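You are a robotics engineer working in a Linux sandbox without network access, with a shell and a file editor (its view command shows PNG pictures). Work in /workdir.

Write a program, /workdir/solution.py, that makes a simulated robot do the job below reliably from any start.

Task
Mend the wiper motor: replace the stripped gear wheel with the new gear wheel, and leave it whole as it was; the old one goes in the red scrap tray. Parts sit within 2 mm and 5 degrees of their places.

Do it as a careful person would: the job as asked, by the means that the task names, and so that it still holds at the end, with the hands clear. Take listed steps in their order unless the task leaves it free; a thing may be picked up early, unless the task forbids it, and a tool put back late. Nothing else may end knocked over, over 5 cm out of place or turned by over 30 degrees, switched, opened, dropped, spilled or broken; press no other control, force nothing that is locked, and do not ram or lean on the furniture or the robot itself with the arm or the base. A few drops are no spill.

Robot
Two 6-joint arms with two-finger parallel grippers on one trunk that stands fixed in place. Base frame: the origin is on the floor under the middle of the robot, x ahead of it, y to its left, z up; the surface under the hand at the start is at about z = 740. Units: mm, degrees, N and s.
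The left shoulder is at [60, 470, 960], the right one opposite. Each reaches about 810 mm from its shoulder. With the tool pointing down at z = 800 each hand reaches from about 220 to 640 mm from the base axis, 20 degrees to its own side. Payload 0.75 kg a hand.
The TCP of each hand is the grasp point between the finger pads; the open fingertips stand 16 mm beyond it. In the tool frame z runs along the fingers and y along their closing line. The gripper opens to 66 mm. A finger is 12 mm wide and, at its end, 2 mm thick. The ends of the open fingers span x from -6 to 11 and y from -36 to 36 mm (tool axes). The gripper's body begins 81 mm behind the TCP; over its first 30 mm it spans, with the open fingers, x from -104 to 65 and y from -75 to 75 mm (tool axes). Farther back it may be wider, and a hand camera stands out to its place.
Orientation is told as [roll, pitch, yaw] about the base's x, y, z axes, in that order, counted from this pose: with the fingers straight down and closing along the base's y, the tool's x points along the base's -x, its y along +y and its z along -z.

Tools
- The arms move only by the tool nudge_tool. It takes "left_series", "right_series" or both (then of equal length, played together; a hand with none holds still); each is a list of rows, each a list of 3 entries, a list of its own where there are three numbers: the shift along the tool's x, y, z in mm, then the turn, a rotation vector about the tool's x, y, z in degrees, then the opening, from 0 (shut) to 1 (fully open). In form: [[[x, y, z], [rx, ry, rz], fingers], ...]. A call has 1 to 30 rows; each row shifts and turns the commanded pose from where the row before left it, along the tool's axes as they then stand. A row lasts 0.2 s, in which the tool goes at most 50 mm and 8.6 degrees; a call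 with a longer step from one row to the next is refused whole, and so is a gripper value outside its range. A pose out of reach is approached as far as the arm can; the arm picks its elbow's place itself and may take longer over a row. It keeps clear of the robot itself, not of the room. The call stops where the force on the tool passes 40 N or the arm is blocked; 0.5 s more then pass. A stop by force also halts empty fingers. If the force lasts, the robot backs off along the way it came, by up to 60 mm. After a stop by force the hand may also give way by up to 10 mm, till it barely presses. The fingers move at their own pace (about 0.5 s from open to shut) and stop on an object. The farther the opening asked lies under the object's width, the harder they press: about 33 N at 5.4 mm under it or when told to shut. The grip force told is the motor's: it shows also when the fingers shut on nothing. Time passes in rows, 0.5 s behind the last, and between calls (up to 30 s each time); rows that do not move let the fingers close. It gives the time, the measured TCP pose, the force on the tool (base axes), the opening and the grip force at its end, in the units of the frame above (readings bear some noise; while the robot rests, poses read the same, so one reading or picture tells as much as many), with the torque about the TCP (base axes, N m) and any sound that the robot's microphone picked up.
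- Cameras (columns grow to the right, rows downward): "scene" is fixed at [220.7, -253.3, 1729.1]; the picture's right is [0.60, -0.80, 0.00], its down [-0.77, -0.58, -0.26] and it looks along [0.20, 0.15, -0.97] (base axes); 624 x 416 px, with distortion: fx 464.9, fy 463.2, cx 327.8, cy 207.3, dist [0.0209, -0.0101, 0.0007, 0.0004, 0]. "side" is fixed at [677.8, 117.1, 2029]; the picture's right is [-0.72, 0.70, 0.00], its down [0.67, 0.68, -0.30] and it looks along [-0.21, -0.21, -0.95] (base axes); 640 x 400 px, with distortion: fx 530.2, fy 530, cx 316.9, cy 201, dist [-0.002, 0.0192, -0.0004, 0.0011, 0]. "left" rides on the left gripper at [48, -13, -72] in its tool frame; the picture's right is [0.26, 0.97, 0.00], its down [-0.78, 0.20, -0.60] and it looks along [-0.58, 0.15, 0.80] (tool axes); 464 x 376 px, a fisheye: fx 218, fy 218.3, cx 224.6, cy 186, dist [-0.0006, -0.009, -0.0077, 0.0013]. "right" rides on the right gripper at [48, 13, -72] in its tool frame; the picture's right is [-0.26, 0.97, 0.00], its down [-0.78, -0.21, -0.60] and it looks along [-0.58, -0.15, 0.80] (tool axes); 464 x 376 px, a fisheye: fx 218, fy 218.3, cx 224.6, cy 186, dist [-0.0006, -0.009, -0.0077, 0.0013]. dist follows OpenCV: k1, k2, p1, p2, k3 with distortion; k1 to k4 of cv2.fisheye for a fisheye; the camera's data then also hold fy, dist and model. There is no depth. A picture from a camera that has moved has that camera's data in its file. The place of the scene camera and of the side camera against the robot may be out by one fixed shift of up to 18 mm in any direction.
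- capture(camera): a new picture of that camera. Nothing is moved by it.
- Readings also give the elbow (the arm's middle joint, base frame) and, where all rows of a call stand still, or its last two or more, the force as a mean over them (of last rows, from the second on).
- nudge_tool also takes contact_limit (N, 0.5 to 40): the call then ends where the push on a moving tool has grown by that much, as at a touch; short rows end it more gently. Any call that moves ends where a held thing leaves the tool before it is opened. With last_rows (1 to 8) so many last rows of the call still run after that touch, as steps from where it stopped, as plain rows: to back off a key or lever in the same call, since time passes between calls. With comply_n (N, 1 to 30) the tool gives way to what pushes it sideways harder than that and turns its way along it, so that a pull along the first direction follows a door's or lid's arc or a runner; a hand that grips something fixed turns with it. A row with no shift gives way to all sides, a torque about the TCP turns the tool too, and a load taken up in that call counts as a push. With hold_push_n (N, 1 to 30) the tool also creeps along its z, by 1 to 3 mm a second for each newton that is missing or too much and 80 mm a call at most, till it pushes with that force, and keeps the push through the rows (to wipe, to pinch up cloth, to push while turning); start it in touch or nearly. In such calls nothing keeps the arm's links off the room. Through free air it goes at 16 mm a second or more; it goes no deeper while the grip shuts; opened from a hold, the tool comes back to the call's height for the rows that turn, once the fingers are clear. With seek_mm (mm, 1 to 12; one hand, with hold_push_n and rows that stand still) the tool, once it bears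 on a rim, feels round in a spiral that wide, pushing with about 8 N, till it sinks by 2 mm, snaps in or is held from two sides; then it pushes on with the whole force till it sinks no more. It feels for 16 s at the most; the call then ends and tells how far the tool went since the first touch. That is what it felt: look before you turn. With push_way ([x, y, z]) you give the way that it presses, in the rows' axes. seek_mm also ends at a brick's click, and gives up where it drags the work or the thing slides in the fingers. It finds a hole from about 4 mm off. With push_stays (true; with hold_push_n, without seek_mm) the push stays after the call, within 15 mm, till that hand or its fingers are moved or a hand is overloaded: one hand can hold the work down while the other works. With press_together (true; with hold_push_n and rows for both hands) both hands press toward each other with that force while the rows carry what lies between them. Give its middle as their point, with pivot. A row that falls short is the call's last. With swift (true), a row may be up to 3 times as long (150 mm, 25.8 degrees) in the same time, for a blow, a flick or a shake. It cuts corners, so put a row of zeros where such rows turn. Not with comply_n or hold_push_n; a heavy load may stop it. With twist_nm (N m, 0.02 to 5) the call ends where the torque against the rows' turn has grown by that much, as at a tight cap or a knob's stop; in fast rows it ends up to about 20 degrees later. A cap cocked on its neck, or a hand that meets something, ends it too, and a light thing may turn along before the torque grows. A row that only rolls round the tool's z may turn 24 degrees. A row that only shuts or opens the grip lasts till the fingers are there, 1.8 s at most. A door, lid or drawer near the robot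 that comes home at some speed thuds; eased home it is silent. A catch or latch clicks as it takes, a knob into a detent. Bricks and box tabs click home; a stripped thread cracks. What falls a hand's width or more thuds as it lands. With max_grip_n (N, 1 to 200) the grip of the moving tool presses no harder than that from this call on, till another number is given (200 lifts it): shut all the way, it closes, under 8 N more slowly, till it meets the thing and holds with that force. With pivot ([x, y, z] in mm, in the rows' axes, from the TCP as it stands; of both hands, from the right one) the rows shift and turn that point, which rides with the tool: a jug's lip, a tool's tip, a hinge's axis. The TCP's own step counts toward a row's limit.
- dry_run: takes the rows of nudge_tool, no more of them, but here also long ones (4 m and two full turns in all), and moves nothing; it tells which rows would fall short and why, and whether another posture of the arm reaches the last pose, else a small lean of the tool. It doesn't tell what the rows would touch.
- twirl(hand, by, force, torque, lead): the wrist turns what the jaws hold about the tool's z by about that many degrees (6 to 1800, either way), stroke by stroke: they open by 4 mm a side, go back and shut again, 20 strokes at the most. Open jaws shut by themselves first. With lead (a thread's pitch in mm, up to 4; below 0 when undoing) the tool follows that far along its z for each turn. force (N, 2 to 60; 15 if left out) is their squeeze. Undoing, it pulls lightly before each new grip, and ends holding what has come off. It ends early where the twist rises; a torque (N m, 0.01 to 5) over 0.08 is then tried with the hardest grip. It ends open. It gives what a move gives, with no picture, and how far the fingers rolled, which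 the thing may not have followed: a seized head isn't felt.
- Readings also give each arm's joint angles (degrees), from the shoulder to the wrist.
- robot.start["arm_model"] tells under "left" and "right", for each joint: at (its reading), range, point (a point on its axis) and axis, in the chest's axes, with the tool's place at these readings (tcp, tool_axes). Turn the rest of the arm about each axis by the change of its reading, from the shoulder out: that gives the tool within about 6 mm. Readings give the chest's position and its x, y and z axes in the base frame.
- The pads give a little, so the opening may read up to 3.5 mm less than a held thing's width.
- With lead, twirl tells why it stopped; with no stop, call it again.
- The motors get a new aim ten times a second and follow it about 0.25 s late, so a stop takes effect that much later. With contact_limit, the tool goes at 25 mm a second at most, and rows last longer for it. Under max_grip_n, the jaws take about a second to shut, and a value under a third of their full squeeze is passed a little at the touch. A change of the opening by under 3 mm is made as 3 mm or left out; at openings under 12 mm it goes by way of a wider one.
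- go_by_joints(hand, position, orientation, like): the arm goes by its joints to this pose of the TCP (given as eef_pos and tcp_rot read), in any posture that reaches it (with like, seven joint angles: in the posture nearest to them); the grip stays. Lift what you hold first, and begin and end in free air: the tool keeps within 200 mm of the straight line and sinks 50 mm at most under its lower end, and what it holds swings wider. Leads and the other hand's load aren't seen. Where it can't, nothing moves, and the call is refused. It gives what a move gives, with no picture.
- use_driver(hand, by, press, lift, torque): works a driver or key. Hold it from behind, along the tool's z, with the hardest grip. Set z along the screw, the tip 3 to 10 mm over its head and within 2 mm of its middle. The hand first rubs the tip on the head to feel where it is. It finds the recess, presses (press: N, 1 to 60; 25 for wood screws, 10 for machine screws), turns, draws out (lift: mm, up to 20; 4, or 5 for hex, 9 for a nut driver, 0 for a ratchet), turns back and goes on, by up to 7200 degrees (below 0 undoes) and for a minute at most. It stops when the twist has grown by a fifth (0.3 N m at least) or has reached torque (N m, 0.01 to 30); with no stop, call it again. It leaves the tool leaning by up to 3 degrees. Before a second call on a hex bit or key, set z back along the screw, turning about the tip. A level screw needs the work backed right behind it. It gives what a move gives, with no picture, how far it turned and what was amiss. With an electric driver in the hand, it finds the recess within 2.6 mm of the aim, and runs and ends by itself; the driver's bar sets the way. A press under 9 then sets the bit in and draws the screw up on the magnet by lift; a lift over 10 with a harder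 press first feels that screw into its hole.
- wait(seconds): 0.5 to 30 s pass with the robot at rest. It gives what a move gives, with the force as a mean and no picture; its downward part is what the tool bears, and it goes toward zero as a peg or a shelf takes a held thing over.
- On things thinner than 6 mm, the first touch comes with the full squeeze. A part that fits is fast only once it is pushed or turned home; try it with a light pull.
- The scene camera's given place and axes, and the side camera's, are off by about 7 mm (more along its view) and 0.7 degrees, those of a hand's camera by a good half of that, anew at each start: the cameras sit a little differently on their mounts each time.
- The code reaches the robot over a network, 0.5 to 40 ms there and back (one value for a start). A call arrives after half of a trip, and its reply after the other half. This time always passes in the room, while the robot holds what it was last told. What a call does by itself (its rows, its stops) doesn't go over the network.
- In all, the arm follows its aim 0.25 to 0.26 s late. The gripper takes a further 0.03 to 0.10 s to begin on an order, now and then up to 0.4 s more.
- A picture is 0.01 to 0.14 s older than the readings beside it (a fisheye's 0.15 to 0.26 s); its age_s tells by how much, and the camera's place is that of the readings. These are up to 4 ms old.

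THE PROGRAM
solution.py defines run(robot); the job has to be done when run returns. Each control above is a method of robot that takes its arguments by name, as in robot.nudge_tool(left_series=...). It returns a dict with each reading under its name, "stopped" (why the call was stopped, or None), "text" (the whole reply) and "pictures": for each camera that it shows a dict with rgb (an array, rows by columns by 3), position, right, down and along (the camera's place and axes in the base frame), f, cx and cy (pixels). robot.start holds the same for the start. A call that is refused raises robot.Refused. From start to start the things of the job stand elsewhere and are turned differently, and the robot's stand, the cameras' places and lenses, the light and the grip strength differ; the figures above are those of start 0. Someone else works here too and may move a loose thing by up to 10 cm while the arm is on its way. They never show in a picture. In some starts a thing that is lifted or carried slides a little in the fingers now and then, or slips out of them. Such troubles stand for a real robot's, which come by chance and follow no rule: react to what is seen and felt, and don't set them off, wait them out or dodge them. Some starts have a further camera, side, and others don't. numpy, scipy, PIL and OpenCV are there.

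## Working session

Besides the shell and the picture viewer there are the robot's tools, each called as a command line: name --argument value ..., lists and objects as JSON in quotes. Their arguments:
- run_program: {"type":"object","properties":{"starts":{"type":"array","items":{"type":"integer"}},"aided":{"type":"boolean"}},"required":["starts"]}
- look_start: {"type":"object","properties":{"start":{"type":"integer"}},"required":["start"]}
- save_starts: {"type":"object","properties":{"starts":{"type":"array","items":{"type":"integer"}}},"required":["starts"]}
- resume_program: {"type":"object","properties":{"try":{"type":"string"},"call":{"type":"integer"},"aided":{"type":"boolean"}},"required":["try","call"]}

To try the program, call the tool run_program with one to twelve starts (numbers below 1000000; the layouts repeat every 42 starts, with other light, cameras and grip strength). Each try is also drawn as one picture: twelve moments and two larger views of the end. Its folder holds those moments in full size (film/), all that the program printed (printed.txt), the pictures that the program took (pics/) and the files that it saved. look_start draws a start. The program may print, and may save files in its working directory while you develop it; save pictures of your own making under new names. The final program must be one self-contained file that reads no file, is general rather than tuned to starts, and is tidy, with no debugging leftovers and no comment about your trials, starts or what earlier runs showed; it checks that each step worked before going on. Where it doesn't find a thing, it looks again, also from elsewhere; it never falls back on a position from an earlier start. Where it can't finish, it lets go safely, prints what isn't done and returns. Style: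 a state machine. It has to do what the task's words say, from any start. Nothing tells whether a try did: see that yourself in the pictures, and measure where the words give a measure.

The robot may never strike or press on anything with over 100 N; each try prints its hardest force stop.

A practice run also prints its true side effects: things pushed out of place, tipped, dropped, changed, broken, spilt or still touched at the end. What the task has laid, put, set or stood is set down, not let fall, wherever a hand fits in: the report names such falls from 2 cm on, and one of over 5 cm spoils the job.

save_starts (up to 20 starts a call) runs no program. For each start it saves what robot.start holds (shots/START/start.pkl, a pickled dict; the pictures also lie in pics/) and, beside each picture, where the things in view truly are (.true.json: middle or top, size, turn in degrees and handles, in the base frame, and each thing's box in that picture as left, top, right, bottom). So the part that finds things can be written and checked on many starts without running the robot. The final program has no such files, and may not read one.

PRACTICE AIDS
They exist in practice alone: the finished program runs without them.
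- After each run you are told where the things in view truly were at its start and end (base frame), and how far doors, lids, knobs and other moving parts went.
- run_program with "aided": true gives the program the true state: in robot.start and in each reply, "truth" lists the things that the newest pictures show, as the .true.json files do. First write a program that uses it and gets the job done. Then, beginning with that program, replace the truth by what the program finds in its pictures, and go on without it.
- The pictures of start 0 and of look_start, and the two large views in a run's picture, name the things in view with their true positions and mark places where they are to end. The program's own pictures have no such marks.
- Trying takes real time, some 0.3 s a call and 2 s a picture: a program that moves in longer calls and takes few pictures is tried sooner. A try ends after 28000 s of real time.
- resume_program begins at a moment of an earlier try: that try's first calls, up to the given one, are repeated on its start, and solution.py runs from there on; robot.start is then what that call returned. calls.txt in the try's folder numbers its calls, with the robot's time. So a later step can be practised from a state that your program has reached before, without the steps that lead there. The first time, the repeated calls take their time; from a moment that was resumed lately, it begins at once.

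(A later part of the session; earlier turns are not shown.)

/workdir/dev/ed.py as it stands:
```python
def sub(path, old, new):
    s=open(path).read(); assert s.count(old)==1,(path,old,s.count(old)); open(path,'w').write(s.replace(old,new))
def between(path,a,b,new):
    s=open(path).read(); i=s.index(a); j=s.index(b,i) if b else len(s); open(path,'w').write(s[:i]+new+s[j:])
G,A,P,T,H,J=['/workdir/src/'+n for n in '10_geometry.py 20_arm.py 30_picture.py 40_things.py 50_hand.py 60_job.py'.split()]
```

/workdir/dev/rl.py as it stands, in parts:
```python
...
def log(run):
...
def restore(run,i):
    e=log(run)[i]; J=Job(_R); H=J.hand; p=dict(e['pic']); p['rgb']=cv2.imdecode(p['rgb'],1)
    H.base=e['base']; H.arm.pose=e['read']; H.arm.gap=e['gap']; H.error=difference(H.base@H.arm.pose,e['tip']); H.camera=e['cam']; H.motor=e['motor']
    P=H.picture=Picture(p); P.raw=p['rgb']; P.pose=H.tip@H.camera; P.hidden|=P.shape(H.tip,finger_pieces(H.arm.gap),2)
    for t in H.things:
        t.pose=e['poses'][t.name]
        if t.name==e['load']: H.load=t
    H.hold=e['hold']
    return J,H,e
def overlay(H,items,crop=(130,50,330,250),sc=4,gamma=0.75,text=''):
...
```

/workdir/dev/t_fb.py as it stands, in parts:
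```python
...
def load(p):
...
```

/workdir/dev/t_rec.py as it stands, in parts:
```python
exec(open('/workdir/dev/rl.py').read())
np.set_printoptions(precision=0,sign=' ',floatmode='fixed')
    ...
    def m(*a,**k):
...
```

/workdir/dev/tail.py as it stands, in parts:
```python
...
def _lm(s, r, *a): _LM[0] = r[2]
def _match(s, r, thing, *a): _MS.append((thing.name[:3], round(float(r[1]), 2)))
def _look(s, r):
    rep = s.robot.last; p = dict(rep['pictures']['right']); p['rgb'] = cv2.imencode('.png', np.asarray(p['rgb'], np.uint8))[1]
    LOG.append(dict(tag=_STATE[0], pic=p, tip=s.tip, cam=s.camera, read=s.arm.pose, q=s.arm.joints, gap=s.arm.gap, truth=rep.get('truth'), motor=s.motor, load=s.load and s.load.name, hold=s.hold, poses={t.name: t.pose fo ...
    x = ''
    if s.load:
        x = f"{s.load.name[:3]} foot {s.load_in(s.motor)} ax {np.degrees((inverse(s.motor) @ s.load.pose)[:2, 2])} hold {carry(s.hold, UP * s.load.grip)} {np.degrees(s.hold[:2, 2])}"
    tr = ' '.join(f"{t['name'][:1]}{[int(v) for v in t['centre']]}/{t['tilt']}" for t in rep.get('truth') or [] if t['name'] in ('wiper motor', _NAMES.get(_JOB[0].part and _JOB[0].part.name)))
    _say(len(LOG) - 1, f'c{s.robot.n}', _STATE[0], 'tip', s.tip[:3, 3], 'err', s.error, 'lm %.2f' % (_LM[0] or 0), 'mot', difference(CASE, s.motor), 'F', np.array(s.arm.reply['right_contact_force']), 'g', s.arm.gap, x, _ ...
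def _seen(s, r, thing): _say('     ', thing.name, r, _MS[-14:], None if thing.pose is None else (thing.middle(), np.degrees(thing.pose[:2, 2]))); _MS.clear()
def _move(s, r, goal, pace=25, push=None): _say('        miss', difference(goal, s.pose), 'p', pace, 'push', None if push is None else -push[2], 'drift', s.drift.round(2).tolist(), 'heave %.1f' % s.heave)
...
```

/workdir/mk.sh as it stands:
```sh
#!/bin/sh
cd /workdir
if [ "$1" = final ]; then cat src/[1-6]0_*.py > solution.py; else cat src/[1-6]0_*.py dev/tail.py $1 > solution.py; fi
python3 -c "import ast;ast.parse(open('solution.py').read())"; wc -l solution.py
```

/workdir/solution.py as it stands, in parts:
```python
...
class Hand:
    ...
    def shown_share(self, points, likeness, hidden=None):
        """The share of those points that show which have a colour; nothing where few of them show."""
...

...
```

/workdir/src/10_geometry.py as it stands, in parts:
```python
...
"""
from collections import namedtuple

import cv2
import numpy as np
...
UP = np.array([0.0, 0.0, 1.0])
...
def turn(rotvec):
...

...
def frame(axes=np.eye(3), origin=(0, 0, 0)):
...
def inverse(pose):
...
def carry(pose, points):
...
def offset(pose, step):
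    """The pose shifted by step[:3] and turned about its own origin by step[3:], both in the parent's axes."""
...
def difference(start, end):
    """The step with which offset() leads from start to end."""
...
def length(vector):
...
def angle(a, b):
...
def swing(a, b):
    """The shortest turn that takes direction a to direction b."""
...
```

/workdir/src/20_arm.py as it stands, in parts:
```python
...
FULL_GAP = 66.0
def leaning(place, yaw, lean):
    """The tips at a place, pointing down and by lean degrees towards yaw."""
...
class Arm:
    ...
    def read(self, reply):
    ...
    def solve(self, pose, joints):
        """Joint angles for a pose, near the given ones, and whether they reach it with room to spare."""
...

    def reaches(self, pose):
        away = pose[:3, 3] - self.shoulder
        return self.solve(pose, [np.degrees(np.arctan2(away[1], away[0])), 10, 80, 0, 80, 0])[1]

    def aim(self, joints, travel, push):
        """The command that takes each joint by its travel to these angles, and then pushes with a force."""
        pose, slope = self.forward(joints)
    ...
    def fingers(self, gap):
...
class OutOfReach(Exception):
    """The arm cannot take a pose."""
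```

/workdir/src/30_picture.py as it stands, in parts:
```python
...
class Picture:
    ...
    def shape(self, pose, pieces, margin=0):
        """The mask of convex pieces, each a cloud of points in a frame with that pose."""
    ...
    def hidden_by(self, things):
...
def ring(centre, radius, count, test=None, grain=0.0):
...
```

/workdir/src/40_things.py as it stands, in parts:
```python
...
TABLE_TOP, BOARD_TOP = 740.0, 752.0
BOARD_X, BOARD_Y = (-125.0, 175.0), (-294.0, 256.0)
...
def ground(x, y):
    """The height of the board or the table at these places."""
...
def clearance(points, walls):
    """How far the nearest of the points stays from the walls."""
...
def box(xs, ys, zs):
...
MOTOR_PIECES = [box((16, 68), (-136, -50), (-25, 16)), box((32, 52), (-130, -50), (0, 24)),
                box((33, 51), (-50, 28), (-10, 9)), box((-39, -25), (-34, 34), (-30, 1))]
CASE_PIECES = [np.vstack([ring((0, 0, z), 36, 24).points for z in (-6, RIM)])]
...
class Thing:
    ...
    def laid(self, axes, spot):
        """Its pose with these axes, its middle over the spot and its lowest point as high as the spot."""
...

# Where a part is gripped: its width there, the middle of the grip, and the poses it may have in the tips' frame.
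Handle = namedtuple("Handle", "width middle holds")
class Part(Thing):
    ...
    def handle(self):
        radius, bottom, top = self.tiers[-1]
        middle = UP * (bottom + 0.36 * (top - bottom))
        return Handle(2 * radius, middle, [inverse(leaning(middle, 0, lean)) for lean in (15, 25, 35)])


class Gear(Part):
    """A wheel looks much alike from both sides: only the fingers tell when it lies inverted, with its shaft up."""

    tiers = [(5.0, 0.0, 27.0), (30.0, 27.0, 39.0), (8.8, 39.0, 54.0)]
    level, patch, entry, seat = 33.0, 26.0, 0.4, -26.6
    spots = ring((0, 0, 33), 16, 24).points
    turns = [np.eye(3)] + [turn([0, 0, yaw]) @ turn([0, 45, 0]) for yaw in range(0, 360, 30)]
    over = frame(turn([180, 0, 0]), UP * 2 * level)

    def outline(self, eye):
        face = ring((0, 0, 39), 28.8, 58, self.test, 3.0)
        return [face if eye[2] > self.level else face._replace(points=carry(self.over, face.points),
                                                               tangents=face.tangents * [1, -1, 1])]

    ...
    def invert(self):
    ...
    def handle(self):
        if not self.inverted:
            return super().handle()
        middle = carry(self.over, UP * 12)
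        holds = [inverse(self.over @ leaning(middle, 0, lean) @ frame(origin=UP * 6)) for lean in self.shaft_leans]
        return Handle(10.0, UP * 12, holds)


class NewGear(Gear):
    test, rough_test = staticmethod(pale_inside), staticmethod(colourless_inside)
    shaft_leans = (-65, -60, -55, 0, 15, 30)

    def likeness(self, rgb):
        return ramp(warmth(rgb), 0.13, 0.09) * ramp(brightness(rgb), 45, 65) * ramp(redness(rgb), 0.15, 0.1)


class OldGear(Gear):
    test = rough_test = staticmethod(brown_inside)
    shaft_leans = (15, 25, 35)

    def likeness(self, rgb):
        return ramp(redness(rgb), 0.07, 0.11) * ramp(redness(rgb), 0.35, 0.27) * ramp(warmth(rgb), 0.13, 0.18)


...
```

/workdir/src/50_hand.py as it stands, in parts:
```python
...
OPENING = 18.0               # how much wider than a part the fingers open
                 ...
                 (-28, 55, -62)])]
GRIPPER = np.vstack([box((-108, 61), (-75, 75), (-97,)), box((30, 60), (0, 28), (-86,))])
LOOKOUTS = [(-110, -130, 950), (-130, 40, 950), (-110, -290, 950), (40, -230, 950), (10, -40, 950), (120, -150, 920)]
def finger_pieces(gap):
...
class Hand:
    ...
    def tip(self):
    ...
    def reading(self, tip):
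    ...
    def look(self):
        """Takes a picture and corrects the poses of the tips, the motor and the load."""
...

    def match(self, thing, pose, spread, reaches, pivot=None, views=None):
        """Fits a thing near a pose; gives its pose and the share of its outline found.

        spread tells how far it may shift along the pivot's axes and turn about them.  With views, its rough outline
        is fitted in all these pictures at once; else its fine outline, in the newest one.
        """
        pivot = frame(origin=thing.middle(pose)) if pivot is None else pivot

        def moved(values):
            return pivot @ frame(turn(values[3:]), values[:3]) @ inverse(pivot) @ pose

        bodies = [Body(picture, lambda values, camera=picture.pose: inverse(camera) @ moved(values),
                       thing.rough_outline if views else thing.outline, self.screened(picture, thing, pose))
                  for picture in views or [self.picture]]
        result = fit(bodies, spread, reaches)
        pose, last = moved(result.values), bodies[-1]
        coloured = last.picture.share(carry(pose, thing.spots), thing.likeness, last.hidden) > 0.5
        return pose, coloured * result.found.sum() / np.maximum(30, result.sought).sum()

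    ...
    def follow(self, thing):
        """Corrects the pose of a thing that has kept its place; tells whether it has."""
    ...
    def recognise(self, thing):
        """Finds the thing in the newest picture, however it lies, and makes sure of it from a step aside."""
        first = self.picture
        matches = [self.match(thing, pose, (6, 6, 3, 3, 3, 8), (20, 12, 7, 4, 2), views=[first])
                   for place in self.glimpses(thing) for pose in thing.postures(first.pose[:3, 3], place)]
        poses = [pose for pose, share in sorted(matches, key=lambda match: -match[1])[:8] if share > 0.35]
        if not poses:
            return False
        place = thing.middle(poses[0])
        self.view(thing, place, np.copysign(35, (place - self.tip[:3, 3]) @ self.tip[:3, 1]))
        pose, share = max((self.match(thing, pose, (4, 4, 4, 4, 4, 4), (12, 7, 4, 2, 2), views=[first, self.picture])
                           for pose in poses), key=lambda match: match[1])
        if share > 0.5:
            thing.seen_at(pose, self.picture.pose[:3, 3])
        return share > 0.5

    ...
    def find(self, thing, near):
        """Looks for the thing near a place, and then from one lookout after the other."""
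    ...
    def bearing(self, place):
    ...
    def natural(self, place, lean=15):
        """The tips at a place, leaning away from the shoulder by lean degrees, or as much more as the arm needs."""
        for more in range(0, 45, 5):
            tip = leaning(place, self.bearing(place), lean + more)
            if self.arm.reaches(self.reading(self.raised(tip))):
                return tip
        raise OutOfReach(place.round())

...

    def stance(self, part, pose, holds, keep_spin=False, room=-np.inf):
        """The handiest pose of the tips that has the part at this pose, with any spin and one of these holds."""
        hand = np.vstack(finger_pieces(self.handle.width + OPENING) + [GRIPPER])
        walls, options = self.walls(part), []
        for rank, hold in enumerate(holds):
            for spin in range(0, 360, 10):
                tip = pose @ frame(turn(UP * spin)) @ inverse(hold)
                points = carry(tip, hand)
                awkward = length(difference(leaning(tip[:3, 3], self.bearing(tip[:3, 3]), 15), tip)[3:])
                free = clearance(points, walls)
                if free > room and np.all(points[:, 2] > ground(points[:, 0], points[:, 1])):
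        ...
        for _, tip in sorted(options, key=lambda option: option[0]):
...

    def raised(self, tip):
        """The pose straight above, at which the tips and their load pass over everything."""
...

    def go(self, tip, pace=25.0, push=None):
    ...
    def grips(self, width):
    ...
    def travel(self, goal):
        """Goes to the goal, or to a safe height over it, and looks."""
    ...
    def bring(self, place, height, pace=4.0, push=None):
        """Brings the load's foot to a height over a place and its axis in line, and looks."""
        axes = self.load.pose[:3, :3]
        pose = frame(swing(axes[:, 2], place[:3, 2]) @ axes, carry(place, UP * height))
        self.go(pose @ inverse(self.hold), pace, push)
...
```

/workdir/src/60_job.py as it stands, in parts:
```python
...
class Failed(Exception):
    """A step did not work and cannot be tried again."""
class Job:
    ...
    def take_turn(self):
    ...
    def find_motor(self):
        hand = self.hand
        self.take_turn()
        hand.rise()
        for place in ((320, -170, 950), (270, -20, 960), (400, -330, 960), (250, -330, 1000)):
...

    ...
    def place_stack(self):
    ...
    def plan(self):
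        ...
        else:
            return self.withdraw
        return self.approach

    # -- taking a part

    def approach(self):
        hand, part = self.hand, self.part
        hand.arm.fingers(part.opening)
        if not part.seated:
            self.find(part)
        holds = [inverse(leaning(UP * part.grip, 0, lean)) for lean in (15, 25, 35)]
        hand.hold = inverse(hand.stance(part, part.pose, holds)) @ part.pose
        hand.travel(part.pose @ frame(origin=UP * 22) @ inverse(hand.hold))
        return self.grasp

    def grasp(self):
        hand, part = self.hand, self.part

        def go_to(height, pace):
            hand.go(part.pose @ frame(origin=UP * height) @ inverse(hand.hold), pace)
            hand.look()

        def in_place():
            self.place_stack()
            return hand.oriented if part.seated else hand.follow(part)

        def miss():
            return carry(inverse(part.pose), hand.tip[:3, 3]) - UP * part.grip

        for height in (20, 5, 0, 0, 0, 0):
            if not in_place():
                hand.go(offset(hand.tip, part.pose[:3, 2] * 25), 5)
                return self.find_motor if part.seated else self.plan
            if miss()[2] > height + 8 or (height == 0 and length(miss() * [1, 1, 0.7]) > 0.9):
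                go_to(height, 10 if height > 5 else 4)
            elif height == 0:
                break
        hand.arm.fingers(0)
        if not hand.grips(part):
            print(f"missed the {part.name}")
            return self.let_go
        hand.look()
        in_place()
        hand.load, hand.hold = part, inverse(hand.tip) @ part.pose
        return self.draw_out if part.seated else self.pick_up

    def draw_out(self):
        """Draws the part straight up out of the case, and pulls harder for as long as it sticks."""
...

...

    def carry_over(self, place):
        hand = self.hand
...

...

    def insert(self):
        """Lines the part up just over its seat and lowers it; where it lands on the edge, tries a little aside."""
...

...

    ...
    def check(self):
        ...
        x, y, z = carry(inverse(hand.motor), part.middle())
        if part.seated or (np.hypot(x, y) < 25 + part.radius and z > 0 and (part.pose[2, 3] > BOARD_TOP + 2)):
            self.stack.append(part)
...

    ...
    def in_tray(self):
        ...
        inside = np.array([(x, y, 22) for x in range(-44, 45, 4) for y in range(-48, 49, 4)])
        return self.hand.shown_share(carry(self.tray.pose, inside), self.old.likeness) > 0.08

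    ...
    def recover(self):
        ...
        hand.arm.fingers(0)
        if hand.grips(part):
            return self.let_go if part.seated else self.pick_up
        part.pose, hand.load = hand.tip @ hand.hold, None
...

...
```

```bash
cd /workdir && python3 - <<'EOF'
exec(open('/workdir/dev/ed.py').read())
sub(H,'''    def match(self, thing, pose, spread, reaches, pivot=None, views=None):
        """Fits a thing near a pose; gives its pose and the share of its outline found.

        spread tells how far it may shift along the pivot's axes and turn about them.  With views, its rough outline
        is fitted in all these pictures at once; else its fine outline, in the newest one.
        """''','''    def match(self, thing, pose, spread, reaches, pivot=None, views=None, rough=False):
        """Fits a thing near a pose, in the newest picture or in all views; gives its pose and the share found.

        spread tells how far it may shift along the pivot's axes and turn about them.
        """''')
sub(H,"thing.rough_outline if views else thing.outline","thing.rough_outline if rough else thing.outline")
sub(H,"(20, 12, 7, 4, 2), views=[first])","(20, 12, 7, 4, 2), rough=True)")
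sub(H,'''        pose, share = max((self.match(thing, pose, (4, 4, 4, 4, 4, 4), (12, 7, 4, 2, 2), views=[first, self.picture])
                           for pose in poses), key=lambda match: match[1])
''','''        matches = [self.match(thing, pose, [4] * 6, (12, 7, 4, 2, 2), views=[first, self.picture], rough=rough)
                   for pose in poses for rough in (False, True)]
        pose, share = max(matches, key=lambda match: match[1])
''')
sub(H,'''        """Brings the load's foot to a height over a place and its axis in line, and looks."""
        axes = self.load.pose[:3, :3]
        pose = frame(swing(axes[:, 2], place[:3, 2]) @ axes, carry(place, UP * height))''','''        """Brings the load's foot to a height over a place and its axis in line, and looks."""
        axes = self.load.pose[:3, :3]
        pose = frame(swing(axes[:, 2], place[:3, 2]) @ axes, carry(place, UP * height))''')
between(J,"    def approach(self):","    def draw_out",'''    def approach(self):
        hand, part = self.hand, self.part
        hand.handle = part.handle()
        hand.arm.fingers(hand.handle.width + OPENING)
        if not part.seated:
            self.find(part)
        hand.hold = inverse(hand.stance(part, part.pose, hand.handle.holds)) @ part.pose
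        hand.travel(self.short_of_grip(22))
        return self.grasp

    def short_of_grip(self, distance):
        return self.part.pose @ inverse(self.hand.hold) @ frame(origin=UP * -distance)

    def grasp(self):
        """Closes in on the part, looking at each step, and shuts the fingers."""
        hand, part = self.hand, self.part

        def in_place():
            self.place_stack()
            return hand.oriented if part.seated else hand.follow(part)

        for distance in (20, 6, 0, 0, 0, 0):
            if not in_place():
                self.back_off()
                return self.find_motor if part.seated else self.plan
            miss = carry(inverse(self.short_of_grip(0)), hand.tip[:3, 3])
            if length(miss * [1, 1, 0.7]) < 0.9:
                break
            if distance == 0 or length(miss) > distance + 8:
                hand.go(self.short_of_grip(distance), 10 if distance > 6 else 4)
                hand.look()
        hand.arm.fingers(0)
        if not hand.grips(hand.handle.width):
            print(f"the fingers shut to {hand.arm.gap:.0f} mm: that is not the grip sought on the {part.name}")
            if isinstance(part, Gear) and (part.inverted or hand.grips(part.shaft)):
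                part.invert()
            return self.let_go
        hand.look()
        in_place()
        hand.load, hand.hold = part, inverse(hand.tip) @ part.pose
        return self.draw_out if part.seated else self.pick_up

    def back_off(self):
        self.hand.go(self.hand.tip @ frame(origin=UP * -24), 4)

''')
between(J,"    def carry_over(self","    def insert(self",'''    def carry_over(self, place, **wishes):
        hand = self.hand
        hand.travel(hand.stance(self.part, place, [hand.hold], **wishes))

    def set_down(self, place):
        """Lowers the load till it bears on what lies at the place."""
        hand = self.hand
        hand.bring(offset(place, UP * 6), 0, 10)
        for depth in (2, 5, 8):
            hand.bring(offset(place, UP * -depth), 0, 2, 0)
            if self.part.pose[2, 3] - place[2, 3] > 1.2 - depth:
                break
        return self.let_go

    def place_on(self, spot):
        """The pose in which to lay the part on a spot.

        A wheel that is held across its shaft is turned so far that it settles with its hub up.  One that is held
        along its shaft is laid with the shaft towards the shoulder, where it can then be taken across.
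        """
        if not self.part.inverted:
            return self.part.laid(np.eye(3), spot)
        tilt = 67 if angle(self.hand.hold[:3, 2], -UP) > 90 and self.hand.hold[0, 2] < -0.7 else 148
        return self.part.laid(turn(UP * self.hand.bearing(spot)) @ turn([0, tilt, 0]), spot)

    def bare(self, spot):
        """Whether nothing but the board shows round this spot."""
        picture = self.hand.picture
        points = np.vstack([ring(spot, radius, 24).points for radius in range(8, int(self.part.radius) + 8, 8)])
        hidden = picture.hidden_by([self.part]) | picture.shape(self.hand.motor, MOTOR_PIECES + CASE_PIECES, 3)
        return not picture.share(points, yellow, hidden) < 0.9

    def park(self):
        """Lays the part on a free spot of the board, near the gear case."""
        hand, part = self.hand, self.part
        walls, edge = hand.walls(part), part.radius + 12
        spots = [np.array([x, y, BOARD_TOP]) for x in np.arange(BOARD_X[0] + edge, BOARD_X[1] - edge, 8)
                 for y in np.arange(BOARD_Y[0] + edge, BOARD_Y[1] - edge, 8)]
        room = [min(clearance(np.array([spot - UP * 200]), walls) - part.radius, 30) for spot in spots]
        for _, *spot in sorted((length(spot[:2]) - 8 * free, *spot) for spot, free in zip(spots, room) if free > 12):
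            spot = np.array(spot)
            if hand.arm.reaches(hand.reading(leaning(spot + UP * 110, hand.bearing(spot), 5))) and self.bare(spot):
                place = self.place_on(spot)
                try:
                    self.carry_over(place, room=4)
                except OutOfReach:
                    continue
                if self.bare(spot):
                    part.inverted &= place[2, 2] < 0
                    return self.set_down(place)
        raise Failed(f"there is no room for the {part.name}")

    def scrap(self):
        hand, tray, part = self.hand, self.tray, self.part

        def place():
            return part.laid(turn([180 * part.inverted, 0, 0]), carry(tray.pose, UP * tray.floor))

        for _ in range(3):
            self.carry_over(place())
            if hand.follow(tray):
                hand.bring(offset(place(), UP * 32), 0, 12)
                if hand.follow(tray):
                    return self.set_down(place())
            self.find(tray)
        raise Failed("the tray does not keep still")

    def line_up(self):
        self.place_stack()
        self.carry_over(self.hand.motor @ frame(origin=UP * (self.part.entry + 8)), keep_spin=self.part is not self.new)
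        return self.insert if self.hand.oriented else self.find_motor

''')
sub(J,'''        tilt = 67 if angle(self.hand.hold[:3, 2], -UP) > 90 and self.hand.hold[0, 2] < -0.7 else 148
''','''        tilt = 67 if angle(self.hand.hold[:3, 2], UP) > 45 else 148
''')
sub(J,'''        hand.arm.fingers(part.opening)
        hand.load = None
        hand.go(offset(hand.tip, part.pose[:3, 2] * 22), 4)
''','''        hand.arm.fingers(hand.handle.width + OPENING if part.pose[2, 2] > 0.9 else FULL_GAP)
        hand.load = None
        self.back_off()
''')
sub(J,"(np.hypot(x, y) < 25 + part.radius and z > 0 and (part.pose[2, 3] > BOARD_TOP + 2))","(np.hypot(x, y) < 25 + part.radius and z > 0)")
sub(J,"self.hand.shown_share(carry(self.tray.pose, inside)","self.hand.picture.share(carry(self.tray.pose, inside)")
sub(J,"        if hand.grips(part):\n","        if hand.grips(hand.handle.width):\n")
sub(J,"        self.take_turn()\n        if self.stack != self.whole[:len(self.stack)]:","        self.take_turn()\n        if self.stack != self.whole[:len(self.stack)]:")
sub(J,"            return self.withdraw\n        return self.approach","            return self.withdraw\n        if self.part is self.new and self.new.inverted:\n            self.then = self.park\n        return self.approach")
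sub(T,"    level, patch, entry, seat = 33.0, 26.0, 0.4, -26.6\n","    level, patch, entry, seat, shaft = 33.0, 26.0, 0.4, -26.6, 10.0\n")
sub(T,"Handle(10.0, UP * 12, holds)","Handle(self.shaft, UP * 12, holds)")
sub('/workdir/dev/tail.py',"carry(s.hold, UP * s.load.grip)","carry(s.hold, s.handle.middle)")
sub('/workdir/dev/tail.py',"def _match(s, r, thing, *a):","def _match(s, r, thing, *a, **k):")
sub('/workdir/dev/tail.py',"hold=s.hold,","hold=s.hold, handle=s.handle and tuple(s.handle),")
sub('/workdir/dev/tail.py',"_MS[-14:]","sorted(m[1] for m in _MS)[::-1][:4]")
sub('/workdir/dev/rl.py',"    H.hold=e['hold']\n","    H.hold=e['hold']; H.handle=Handle(*e['handle']) if e.get('handle') else H.load and H.load.handle()\n")
EOF
python3 dev/t_rec.py | cut -c1-110; cat > dev/t_flip.py <<'EOF'
exec(open('/workdir/dev/rl.py').read())
np.set_printoptions(precision=0,sign=' ',floatmode='fixed')
Jb,Hd,e=restore('015_start7',74); g=Jb.new; Jb.part=g; g.inverted=True
for spot,azs in (((-58,-144),range(0,360,45)),((-85,20),(Hd.bearing(np.array([-85,20,0])),))):
  for az in azs:
    g.pose=g.laid(turn(UP*az)@turn([0,143,0]),np.array([*spot,752.])); Hd.handle=g.handle(); Hd.load=None
    try: tip=Hd.stance(g,g.pose,Hd.handle.holds)
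    except OutOfReach: print(az,'no'); continue
    Hd.hold=inverse(tip)@g.pose; Hd.load=g
    q=Hd.arm.solve(Hd.reading(tip),[45,10,80,0,80,0])[0]
    got=[]
    Jb.bare=lambda s:True; Hd.travel=lambda t: got.append(t); Jb.set_down=lambda p: got.append(p)
    g.inverted=True
    try: Jb.park()
    except Failed: print(az,'nopark'); continue
    g.inverted=True
    t2=got[0]; q2=Hd.arm.solve(Hd.reading(t2),[45,10,80,0,80,0])[0]
    print('az %.0f alpha %.0f lean %.0f'%(az,angle(Hd.hold[:3,2],UP),angle(tip[:3,2],-UP)),q,'-> tilt %.0f lean %.0f'%(angle(got[1][:3,2],UP),angle(t2[:3,2],-UP)),t2[:3,3],q2,'body',carry(t2,GRIPPER)[:,2].min()//1)
EOF
python3 dev/t_flip.py
```

```text
start7 74 75 True 1s 0.87 [ -58. -144.  777.] t38 az-62 | 2nd 0.56 [ -60. -144.  778.] t46 az173
start7 76 77 True 1s 0.84 [ -58. -144.  777.] t37 az-63 | 2nd 0.62 [ -60. -144.  780.] t49 az171
start7 69 75 True 1s 0.89 [ -59. -144.  778.] t37 az-62 | 2nd 0.59 [ -61. -144.  780.] t49 az173
start9 6 7 True 1s 0.62 [ -76. -319.  766.] t46 az-68 | 2nd 0.51 [ -79. -320.  774.] t56 az144
start9 66 67 True 1s 0.60 [ -77. -320.  769.] t47 az-66 | 2nd 0.35 [ -77. -319.  768.] t51 az153
start9 68 69 True 1s 0.67 [ -75. -319.  768.] t46 az-67 | 2nd 0.47 [ -76. -317.  765.] t57 az148
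start9 7 6 True 1s 0.62 [ -76. -319.  766.] t47 az-67 | 2nd 0.45 [ -80. -316.  770.] t37 az-84
start18 4 5 True 1s 0.89 [-95. -62. 784.] t2 az-132 | 2nd 0.62 [-95. -62. 784.] t46 az-136
start1 3 4 True 1s 0.91 [ -42. -239.  786.] t1 az-157 | 2nd 0.61 [ -40. -238.  784.] t50 az-144
start2 3 4 True 1s 0.87 [ -97. -268.  785.] t1 az-162 | 2nd 0.70 [ -99. -268.  785.] t47 az174
start2 4 5 False 1s 0.00 [ -97. -268.  786.] t0 az168 | 2nd 0.00 [ -98. -269.  785.] t46 az166
start18 7 8 True 0s 0.51 [ -70. -296.  765.] t1 az-16
start18 1 8 True 0s 0.86 [ -74. -290.  764.] t2 az74
az 0 alpha 65 lean 28 [ 36.  42.  83.  16.  80.  31.] -> tilt 67 lean 52 [ -45. -151.  770.] [  55.   29.  134. -128.   39.  138.] body 762.0
az 45 alpha 65 lean 28 [43. 46. 75. -1. 88. -0.] -> tilt 67 lean 52 [ -45. -151.  770.] [  55.   29.  134. -128.   39.  138.] body 762.0
az 90 alpha 65 lean 29 [ 47.  45.  77. -11.  86. -31.] -> tilt 67 lean 52 [ -45. -151.  770.] [  55.   29.  134. -128.   39.  138.] body 762.0
az 135 alpha 0 lean 37 [ 25.  38.  95.  37.  67. -39.] -> tilt 148 lean 32 [ -41. -145.  787.] [ 42.  20. 126. -32.   3.  33.] body 828.0
az 180 alpha 15 lean 27 [ 31.  41.  85.  22.  73. -14.] -> tilt 148 lean 47 [ -40. -144.  788.] [ 42.  22. 136.   5. -24.  -4.] body 802.0
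az 225 alpha 30 lean 7 [43. 35. 90. -1. 63. -0.] -> tilt 148 lean 62 [ -39. -144.  789.] [ 42.  29. 141.   3. -52.  -2.] body 776.0
az 270 alpha 15 lean 29 [ 55.  41.  85. -26.  74.  25.] -> tilt 148 lean 47 [ -40. -144.  788.] [ 42.  22. 136.   5. -24.  -4.] body 802.0
az 315 alpha 0 lean 37 [ 61.  37.  96. -39.  66.  49.] -> tilt 148 lean 32 [ -41. -145.  787.] [ 42.  20. 126. -32.   3.  33.] body 828.0
az 58 alpha 55 lean 18 [58. 64. 37. -0. 99.  1.] -> tilt 67 lean 61 [ -45. -151.  771.] [  55.   34.  138. -142.   54.  152.] body 744.0
```

```bash
cd /workdir && python3 - <<'EOF'
exec(open('/workdir/dev/ed.py').read())
sub(A,'''    def reaches(self, pose):
        away = pose[:3, 3] - self.shoulder
        return self.solve(pose, [np.degrees(np.arctan2(away[1], away[0])), 10, 80, 0, 80, 0])[1]
''','''    def reaches(self, pose):
        """Whether the arm takes the pose with its wrist well bent, and bent the usual way."""
        away = pose[:3, 3] - self.shoulder
        joints, reached = self.solve(pose, [np.degrees(np.arctan2(away[1], away[0])), 10, 80, 0, 80, 0])
        return reached and abs(joints[3]) < 110 and joints[4] > 20 and abs(joints[5]) < 160
''')
sub(H,'''leaning away from the shoulder by lean degrees, or as much more as the arm needs."""
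        for more in range(0, 45, 5):''','''leaning away from the shoulder by lean degrees, or as near to that as the arm can."""
        for more in sorted(range(-30, 45, 5), key=abs):''')
between(H,"    def stance(self","    def raised",'''    def stance(self, part, poses, holds, keep_spin=False, room=-np.inf):
        """The handiest pose of the tips that has the part at one of the poses, with any spin and one of the holds."""
        hand = np.vstack(finger_pieces(self.handle.width + OPENING) + [GRIPPER])
        walls, options = self.walls(part), []
        for pose, (rank, hold), spin in product(poses, enumerate(holds), range(0, 360, 10)):
            tip = pose @ frame(turn(UP * spin)) @ inverse(hold)
            points = carry(tip, hand)
            if np.all(points[:, 2] > ground(points[:, 0], points[:, 1])) and (free := clearance(points, walls)) > room:
                awkward = length(difference(leaning(tip[:3, 3], self.bearing(tip[:3, 3]), 15), tip)[3:])
                options.append((awkward + 12 * rank + 10 * max(0, 8 - free) + 60 * (keep_spin and spin > 0), tip))
        for _, tip in sorted(options, key=lambda option: option[0]):
            if self.arm.reaches(self.reading(tip)) and self.arm.reaches(self.reading(self.raised(tip))):
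                return tip
        raise OutOfReach(poses[0][:3, 3].round())

''')
sub(G,"from collections import namedtuple\n","from collections import namedtuple\nfrom itertools import product\n")
sub(H,"GRIPPER = np.vstack([box((-108, 61), (-75, 75), (-97,)), box((30, 60), (0, 28), (-86,))])","GRIPPER = np.vstack([box((-114, 67), (-81, 81), (-92,)), box((30, 66), (0, 28), (-81,))])      # with room to spare")
sub(J,"hand.stance(part, part.pose, hand.handle.holds)","hand.stance(part, [part.pose], hand.handle.holds)")
sub(J,'''    def carry_over(self, place, **wishes):
        hand = self.hand
        hand.travel(hand.stance(self.part, place, [hand.hold], **wishes))
''','''    def carry_over(self, places, **wishes):
        """Carries the load over the handiest of these places, and gives that one."""
        hand = self.hand
        tip = hand.stance(self.part, places, [hand.hold], **wishes)
        place = tip @ hand.hold
        hand.travel(tip)
        return place
''')
between(J,"    def place_on(self","    def bare",'''    def places_on(self, spot):
        """The poses in which the part may be laid on a spot.

        A wheel that is held across its shaft is turned so far that it settles with its hub up.  One that is held
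        along its shaft is laid with the shaft towards the shoulder, where it can then be taken across.
        """
        if not self.part.inverted:
            return [self.part.laid(np.eye(3), spot)]
        tilt, most = (68, 120) if angle(self.hand.hold[:3, 2], UP) > 45 else (148, 40)
        return [self.part.laid(turn(UP * (self.hand.bearing(spot) + yaw)) @ turn([0, tilt, 0]), spot)
                for yaw in range(-most, most + 1, 20)]

''')
sub(J,'''                place = self.place_on(spot)
                try:
                    self.carry_over(place, room=4)
''','''                try:
                    place = self.carry_over(self.places_on(spot), room=4)
''')
sub(J,"self.carry_over(place())","self.carry_over([place()])")
sub(J,"        self.carry_over(self.hand.motor @ frame(origin=UP * (self.part.entry + 8)), keep_spin=self.part is not self.new)\n","        place = self.hand.motor @ frame(origin=UP * (self.part.entry + 8))\n        self.carry_over([place], keep_spin=self.part is not self.new)\n")
sub(T,"shaft_leans = (-65, -60, -55, 0, 15, 30)","shaft_leans = (-65, -70, -60, -15, 0, 15, 30)")
sub('/workdir/dev/t_flip.py',"Hd.stance(g,g.pose,","Hd.stance(g,[g.pose],")
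sub('/workdir/dev/t_flip.py',"(Hd.bearing(np.array([-85,20,0])),)","(20,58,100)")
sub('/workdir/dev/t_flip.py',"t2[:3,3],q2,","t2[:3,3],'az %.0f'%np.degrees(np.arctan2(got[1][1,2],got[1][0,2])),q2,")
EOF
time python3 dev/t_flip.py; python3 - <<'EOF'
exec(open('/workdir/dev/rl.py').read())
for r in ('015_start1','015_start2','015_start6','015_start9'):
    q=np.array([e['q'] for e in log(r)]); print(r,q.min(0).round(),q.max(0).round())
EOF
```

```text
az 0 alpha 15 lean 27 [ 57.  27. 111. -40.  45.  50.] -> tilt 148 lean 17 [ -42. -146.  787.] az 41 [ 41.  23. 114.  -3.  27.   4.] body 844.0
az 45 alpha 65 lean 29 [47. 46. 76. -8. 88. -1.] -> tilt 68 lean 48 [ -49. -146.  770.] az 21 [  58.   29.  129. -106.   37.  136.] body 770.0
az 90 alpha 15 lean 27 [ 29.  27. 110.  37.  46. -50.] -> tilt 148 lean 17 [ -42. -146.  787.] az 41 [ 41.  23. 114.  -3.  27.   4.] body 844.0
az 135 alpha 15 lean 37 [ 28.  45.  80.  27.  82. -40.] -> tilt 148 lean 17 [ -42. -146.  787.] az 41 [ 41.  23. 114.  -3.  27.   4.] body 844.0
az 180 alpha 15 lean 27 [ 31.  41.  85.  22.  73. -14.] -> tilt 148 lean 44 [ -35. -147.  788.] az 81 [  28.   23.  129.  109.   26. -112.] body 785.0
az 225 alpha 30 lean 7 [43. 35. 90. -1. 63. -0.] -> tilt 148 lean 62 [ -41. -140.  789.] az 1 [  65.   34.  125. -102.   55.  156.] body 769.0
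az 270 alpha 15 lean 29 [ 55.  41.  85. -26.  74.  25.] -> tilt 148 lean 44 [ -35. -147.  788.] az 81 [  28.   23.  129.  109.   26. -112.] body 785.0
az 315 alpha 15 lean 34 [ 57.  43.  83. -27.  80.  49.] -> tilt 148 lean 17 [ -42. -146.  787.] az 41 [ 41.  23. 114.  -3.  27.   4.] body 844.0
az 20 alpha 15 lean 25 [ 68.  40.  84. -30.  51.  39.] -> tilt 148 lean 17 [ -42. -146.  787.] az 41 [ 41.  23. 114.  -3.  27.   4.] body 844.0
az 58 alpha 15 lean 22 [58. 33. 96. -2. 30.  3.] -> tilt 148 lean 17 [ -42. -146.  787.] az 41 [ 41.  23. 114.  -3.  27.   4.] body 844.0
az 100 alpha 15 lean 25 [ 48.  41.  83.  29.  52. -40.] -> tilt 148 lean 17 [ -42. -146.  787.] az 41 [ 41.  23. 114.  -3.  27.   4.] body 844.0
015_start1 [ 32.   1.  44.  -6.  24. -20.] [ 66.  60. 128.   3.  76.  18.]
015_start2 [ 22.  -5.  50.  -5.  18. -33.] [ 60.  57. 140.  11.  75.  28.]
015_start6 [ 22.   0.  44.  -2.  23. -17.] [ 60.  59. 129.   7.  75.  11.]
015_start9 [  29.  -16.   21. -125.   25.  -16.] [ 79.  67. 149.   6.  96. 124.]
real	0m19.774s
user	0m19.912s
sys	0m0.060s
```

```bash
cd /workdir && python3 - <<'EOF'
exec(open('/workdir/dev/ed.py').read())
sub(T,"# Where a part is gripped: its width there, the middle of the grip, and the poses it may have in the tips' frame.","# Where a part is gripped: its width there, the grip's middle, and the poses it may have in the tips' frame,\n# each with a measure of how little it is liked.")
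sub(T,"        return Handle(2 * radius, middle, [inverse(leaning(middle, 0, lean)) for lean in (15, 25, 35)])","        holds = [(inverse(leaning(middle, 0, lean)), 1.2 * abs(lean - 15)) for lean in (5, 15, 25, 35)]\n        return Handle(2 * radius, middle, holds)")
sub(T,"        holds = [inverse(self.over @ leaning(middle, 0, lean) @ frame(origin=UP * 6)) for lean in self.shaft_leans]","        holds = [(inverse(self.over @ leaning(middle, 0, lean) @ frame(origin=UP * 6)), dislike)\n                 for lean, dislike in self.shaft_leans.items()]")
sub(T,"shaft_leans = (-65, -70, -60, -15, 0, 15, 30)","shaft_leans = {-65: 0, -70: 5, -60: 5, -15: 90, 0: 95, 15: 100, 30: 115}")
sub(T,"shaft_leans = (15, 25, 35)","shaft_leans = {5: 12, 15: 0, 25: 12, 35: 24}")
sub(H,"for pose, (rank, hold), spin in product(poses, enumerate(holds), range(0, 360, 10)):","for pose, (hold, dislike), spin in product(poses, holds, range(0, 360, 10)):")
sub(H,"awkward + 12 * rank +","awkward + dislike +")
sub(J,"places, [hand.hold], **wishes","places, [(hand.hold, 0)], **wishes")
sub(J,"            if hand.arm.reaches(hand.reading(leaning(spot + UP * 110, hand.bearing(spot), 5))) and self.bare(spot):","            over = leaning(spot + UP * 80, hand.bearing(spot), -30 if part.inverted else 0)\n            if hand.arm.reaches(hand.reading(over)) and self.bare(spot):")
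EOF
python3 dev/t_flip.py; ./mk.sh
```

```text
az 0 alpha 60 lean 24 [ 40.  42.  81.   7.  81.  32.] -> tilt 68 lean 55 [ -48. -147.  771.] az 21 [ 64.  34. 125. -99.  49. 130.] body 746.0
az 45 alpha 60 lean 23 [43. 42. 81. -1. 81. -0.] -> tilt 68 lean 55 [ -48. -147.  771.] az 21 [ 64.  34. 125. -99.  49. 130.] body 746.0
az 90 alpha 60 lean 24 [ 46.  42.  81.  -9.  81. -32.] -> tilt 68 lean 55 [ -48. -147.  771.] az 21 [ 64.  34. 125. -99.  49. 130.] body 746.0
az 135 alpha 65 lean 32 [ 52.  44.  82. -23.  80. -60.] -> tilt 68 lean 48 [ -49. -146.  770.] az 21 [  58.   29.  129. -106.   37.  136.] body 770.0
az 180 alpha 65 lean 41 [ 58.  45.  84. -35.  79. -79.] -> tilt 68 lean 48 [ -49. -146.  770.] az 21 [  58.   29.  129. -106.   37.  136.] body 770.0
az 225 alpha 15 lean 22 [43. 46. 73. -1. 84. -0.] -> tilt 148 lean 44 [ -42. -139.  788.] az 1 [  55.   24.  128. -104.   29.  108.] body 785.0
az 270 alpha 65 lean 32 [  29.   33.  101.   38.   56.   83.] -> tilt 68 lean 48 [ -49. -146.  770.] az 21 [  58.   29.  129. -106.   37.  136.] body 770.0
az 315 alpha 60 lean 27 [ 35.  42.  83.  17.  78.  61.] -> tilt 68 lean 55 [ -48. -147.  771.] az 21 [ 64.  34. 125. -99.  49. 130.] body 746.0
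az 20 alpha 60 lean 23 [  53.   65.   35.   13.  100.   35.] -> tilt 68 lean 55 [ -48. -147.  771.] az 21 [ 64.  34. 125. -99.  49. 130.] body 746.0
az 58 alpha 60 lean 37 [ 69.  65.  40. -30.  98. -13.] -> tilt 68 lean 55 [ -48. -147.  771.] az 21 [ 64.  34. 125. -99.  49. 130.] body 746.0
az 100 alpha 60 lean 23 [ 62.  65.  36. -14.  99. -36.] -> tilt 68 lean 55 [ -48. -147.  771.] az 21 [ 64.  34. 125. -99.  49. 130.] body 746.0
1479 solution.py
```

run_program --starts '[7,9,18]' --aided true

```text
start 7: the program ran to its end; ended at 308 s after 241 calls; force stops 0; side effects: none; picture: runs/016_start7/film.png
truly, at the start (base frame, mm): new gear wheel middle [323.0, -96.0, 779.0], turned 176.0 degrees; gear case cover middle [427.0, -41.0, 805.0], turned -90.0 degrees; scrap top [507.0, -265.0, 756.0], turned -90.0 degrees; wiper motor middle [442.0, -87.0, 778.0], turned -90.0 degrees; yellow work board middle [452.0, -60.0, 761.0], turned -90.0 degrees; red scrap tray middle [507.0, -265.0, 767.0], turned -90.0 degrees
truly, at the end (base frame, mm): new gear wheel middle [428.0, -40.0, 783.0], turned 178.0 degrees; gear case cover middle [428.0, -41.0, 805.0], turned -91.0 degrees; stripped gear wheel middle [508.0, -265.0, 783.0], turned -120.0 degrees; scrap top [507.0, -265.0, 756.0], turned -90.0 degrees; wiper motor middle [441.0, -87.0, 778.0], turned -91.0 degrees; yellow work board middle [452.0, -60.0, 761.0], turned -90.0 degrees; red scrap tray middle [507.0, -265.0, 767.0], turned -90.0 degrees; wiper motor leaflet middle [767.0, -69.0, 873.0], turned -93.0 degrees
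done: the motor is mended and the old wheel is scrapped
appr:cov park:cov appr:con park:con appr:str scra:str appr:new inse:new appr:con inse:con appr:cov inse:cov with:cov looks 105

start 9: the program ran to its end; ended at 115 s after 70 calls; force stops 0; side effects: none; picture: runs/016_start9/film.png
truly, at the start (base frame, mm): new gear wheel middle [300.0, -306.0, 761.0], turned 58.0 degrees; gear case cover middle [377.0, 9.0, 805.0], turned -90.0 degrees; scrap top [457.0, -215.0, 756.0], turned -90.0 degrees; wiper motor middle [392.0, -37.0, 778.0], turned -90.0 degrees; yellow work board middle [402.0, -10.0, 761.0], turned -90.0 degrees; red scrap tray middle [457.0, -215.0, 767.0], turned -90.0 degrees; wiper motor leaflet middle [746.0, 47.0, 873.0], turned -91.0 degrees
truly, at the end (base frame, mm): new gear wheel middle [300.0, -306.0, 761.0], turned 58.0 degrees; gear case cover middle [396.0, 24.0, 805.0], turned -107.0 degrees; scrap top [473.0, -202.0, 756.0], turned -90.0 degrees; wiper motor middle [410.0, -22.0, 778.0], turned -90.0 degrees; red scrap tray middle [473.0, -202.0, 767.0], turned -90.0 degrees; yellow work board middle [420.0, 4.0, 761.0], turned -90.0 degrees
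the fingers shut to 26 mm: that is not the grip sought on the cover
stopped: stopped in row 2 (right hand): the held thing left the tool; the commanded pose is now the measured one
cannot go on (OutOfReach): [-110. -200.  950.]
not done: the new gear wheel is not in its place; the contact disc is not in its place; the cover is not in its place; the stripped gear wheel is not in the scrap tray
appr:cov appr:cov reco:cov give:cov with:cov looks 30

start 18: the program ran to its end; ended at 351 s after 274 calls; force stops 0; side effects: none; picture: runs/016_start18/film.png
truly, at the start (base frame, mm): new gear wheel middle [332.0, -53.0, 779.0], turned -122.0 degrees; gear case cover middle [427.0, 9.0, 805.0], turned -90.0 degrees; scrap top [353.0, -280.0, 756.0], turned -16.0 degrees; red scrap tray middle [353.0, -280.0, 767.0], turned -16.0 degrees; wiper motor middle [442.0, -37.0, 778.0], turned -90.0 degrees; yellow work board middle [452.0, -10.0, 761.0], turned -90.0 degrees
truly, at the end (base frame, mm): new gear wheel middle [426.0, 8.0, 783.0], turned -132.0 degrees; gear case cover middle [427.0, 8.0, 805.0], turned -89.0 degrees; stripped gear wheel middle [354.0, -281.0, 783.0], turned -106.0 degrees; scrap top [353.0, -281.0, 756.0], turned -16.0 degrees; wiper motor middle [441.0, -38.0, 778.0], turned -91.0 degrees; yellow work board middle [451.0, -11.0, 761.0], turned -90.0 degrees; red scrap tray middle [353.0, -281.0, 767.0], turned -16.0 degrees; wiper motor leaflet middle [776.0, -23.0, 873.0], turned -93.0 degrees
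done: the motor is mended and the old wheel is scrapped
appr:cov park:cov appr:con park:con appr:str scra:str appr:new inse:new appr:con inse:con appr:cov inse:cov with:cov looks 121
```

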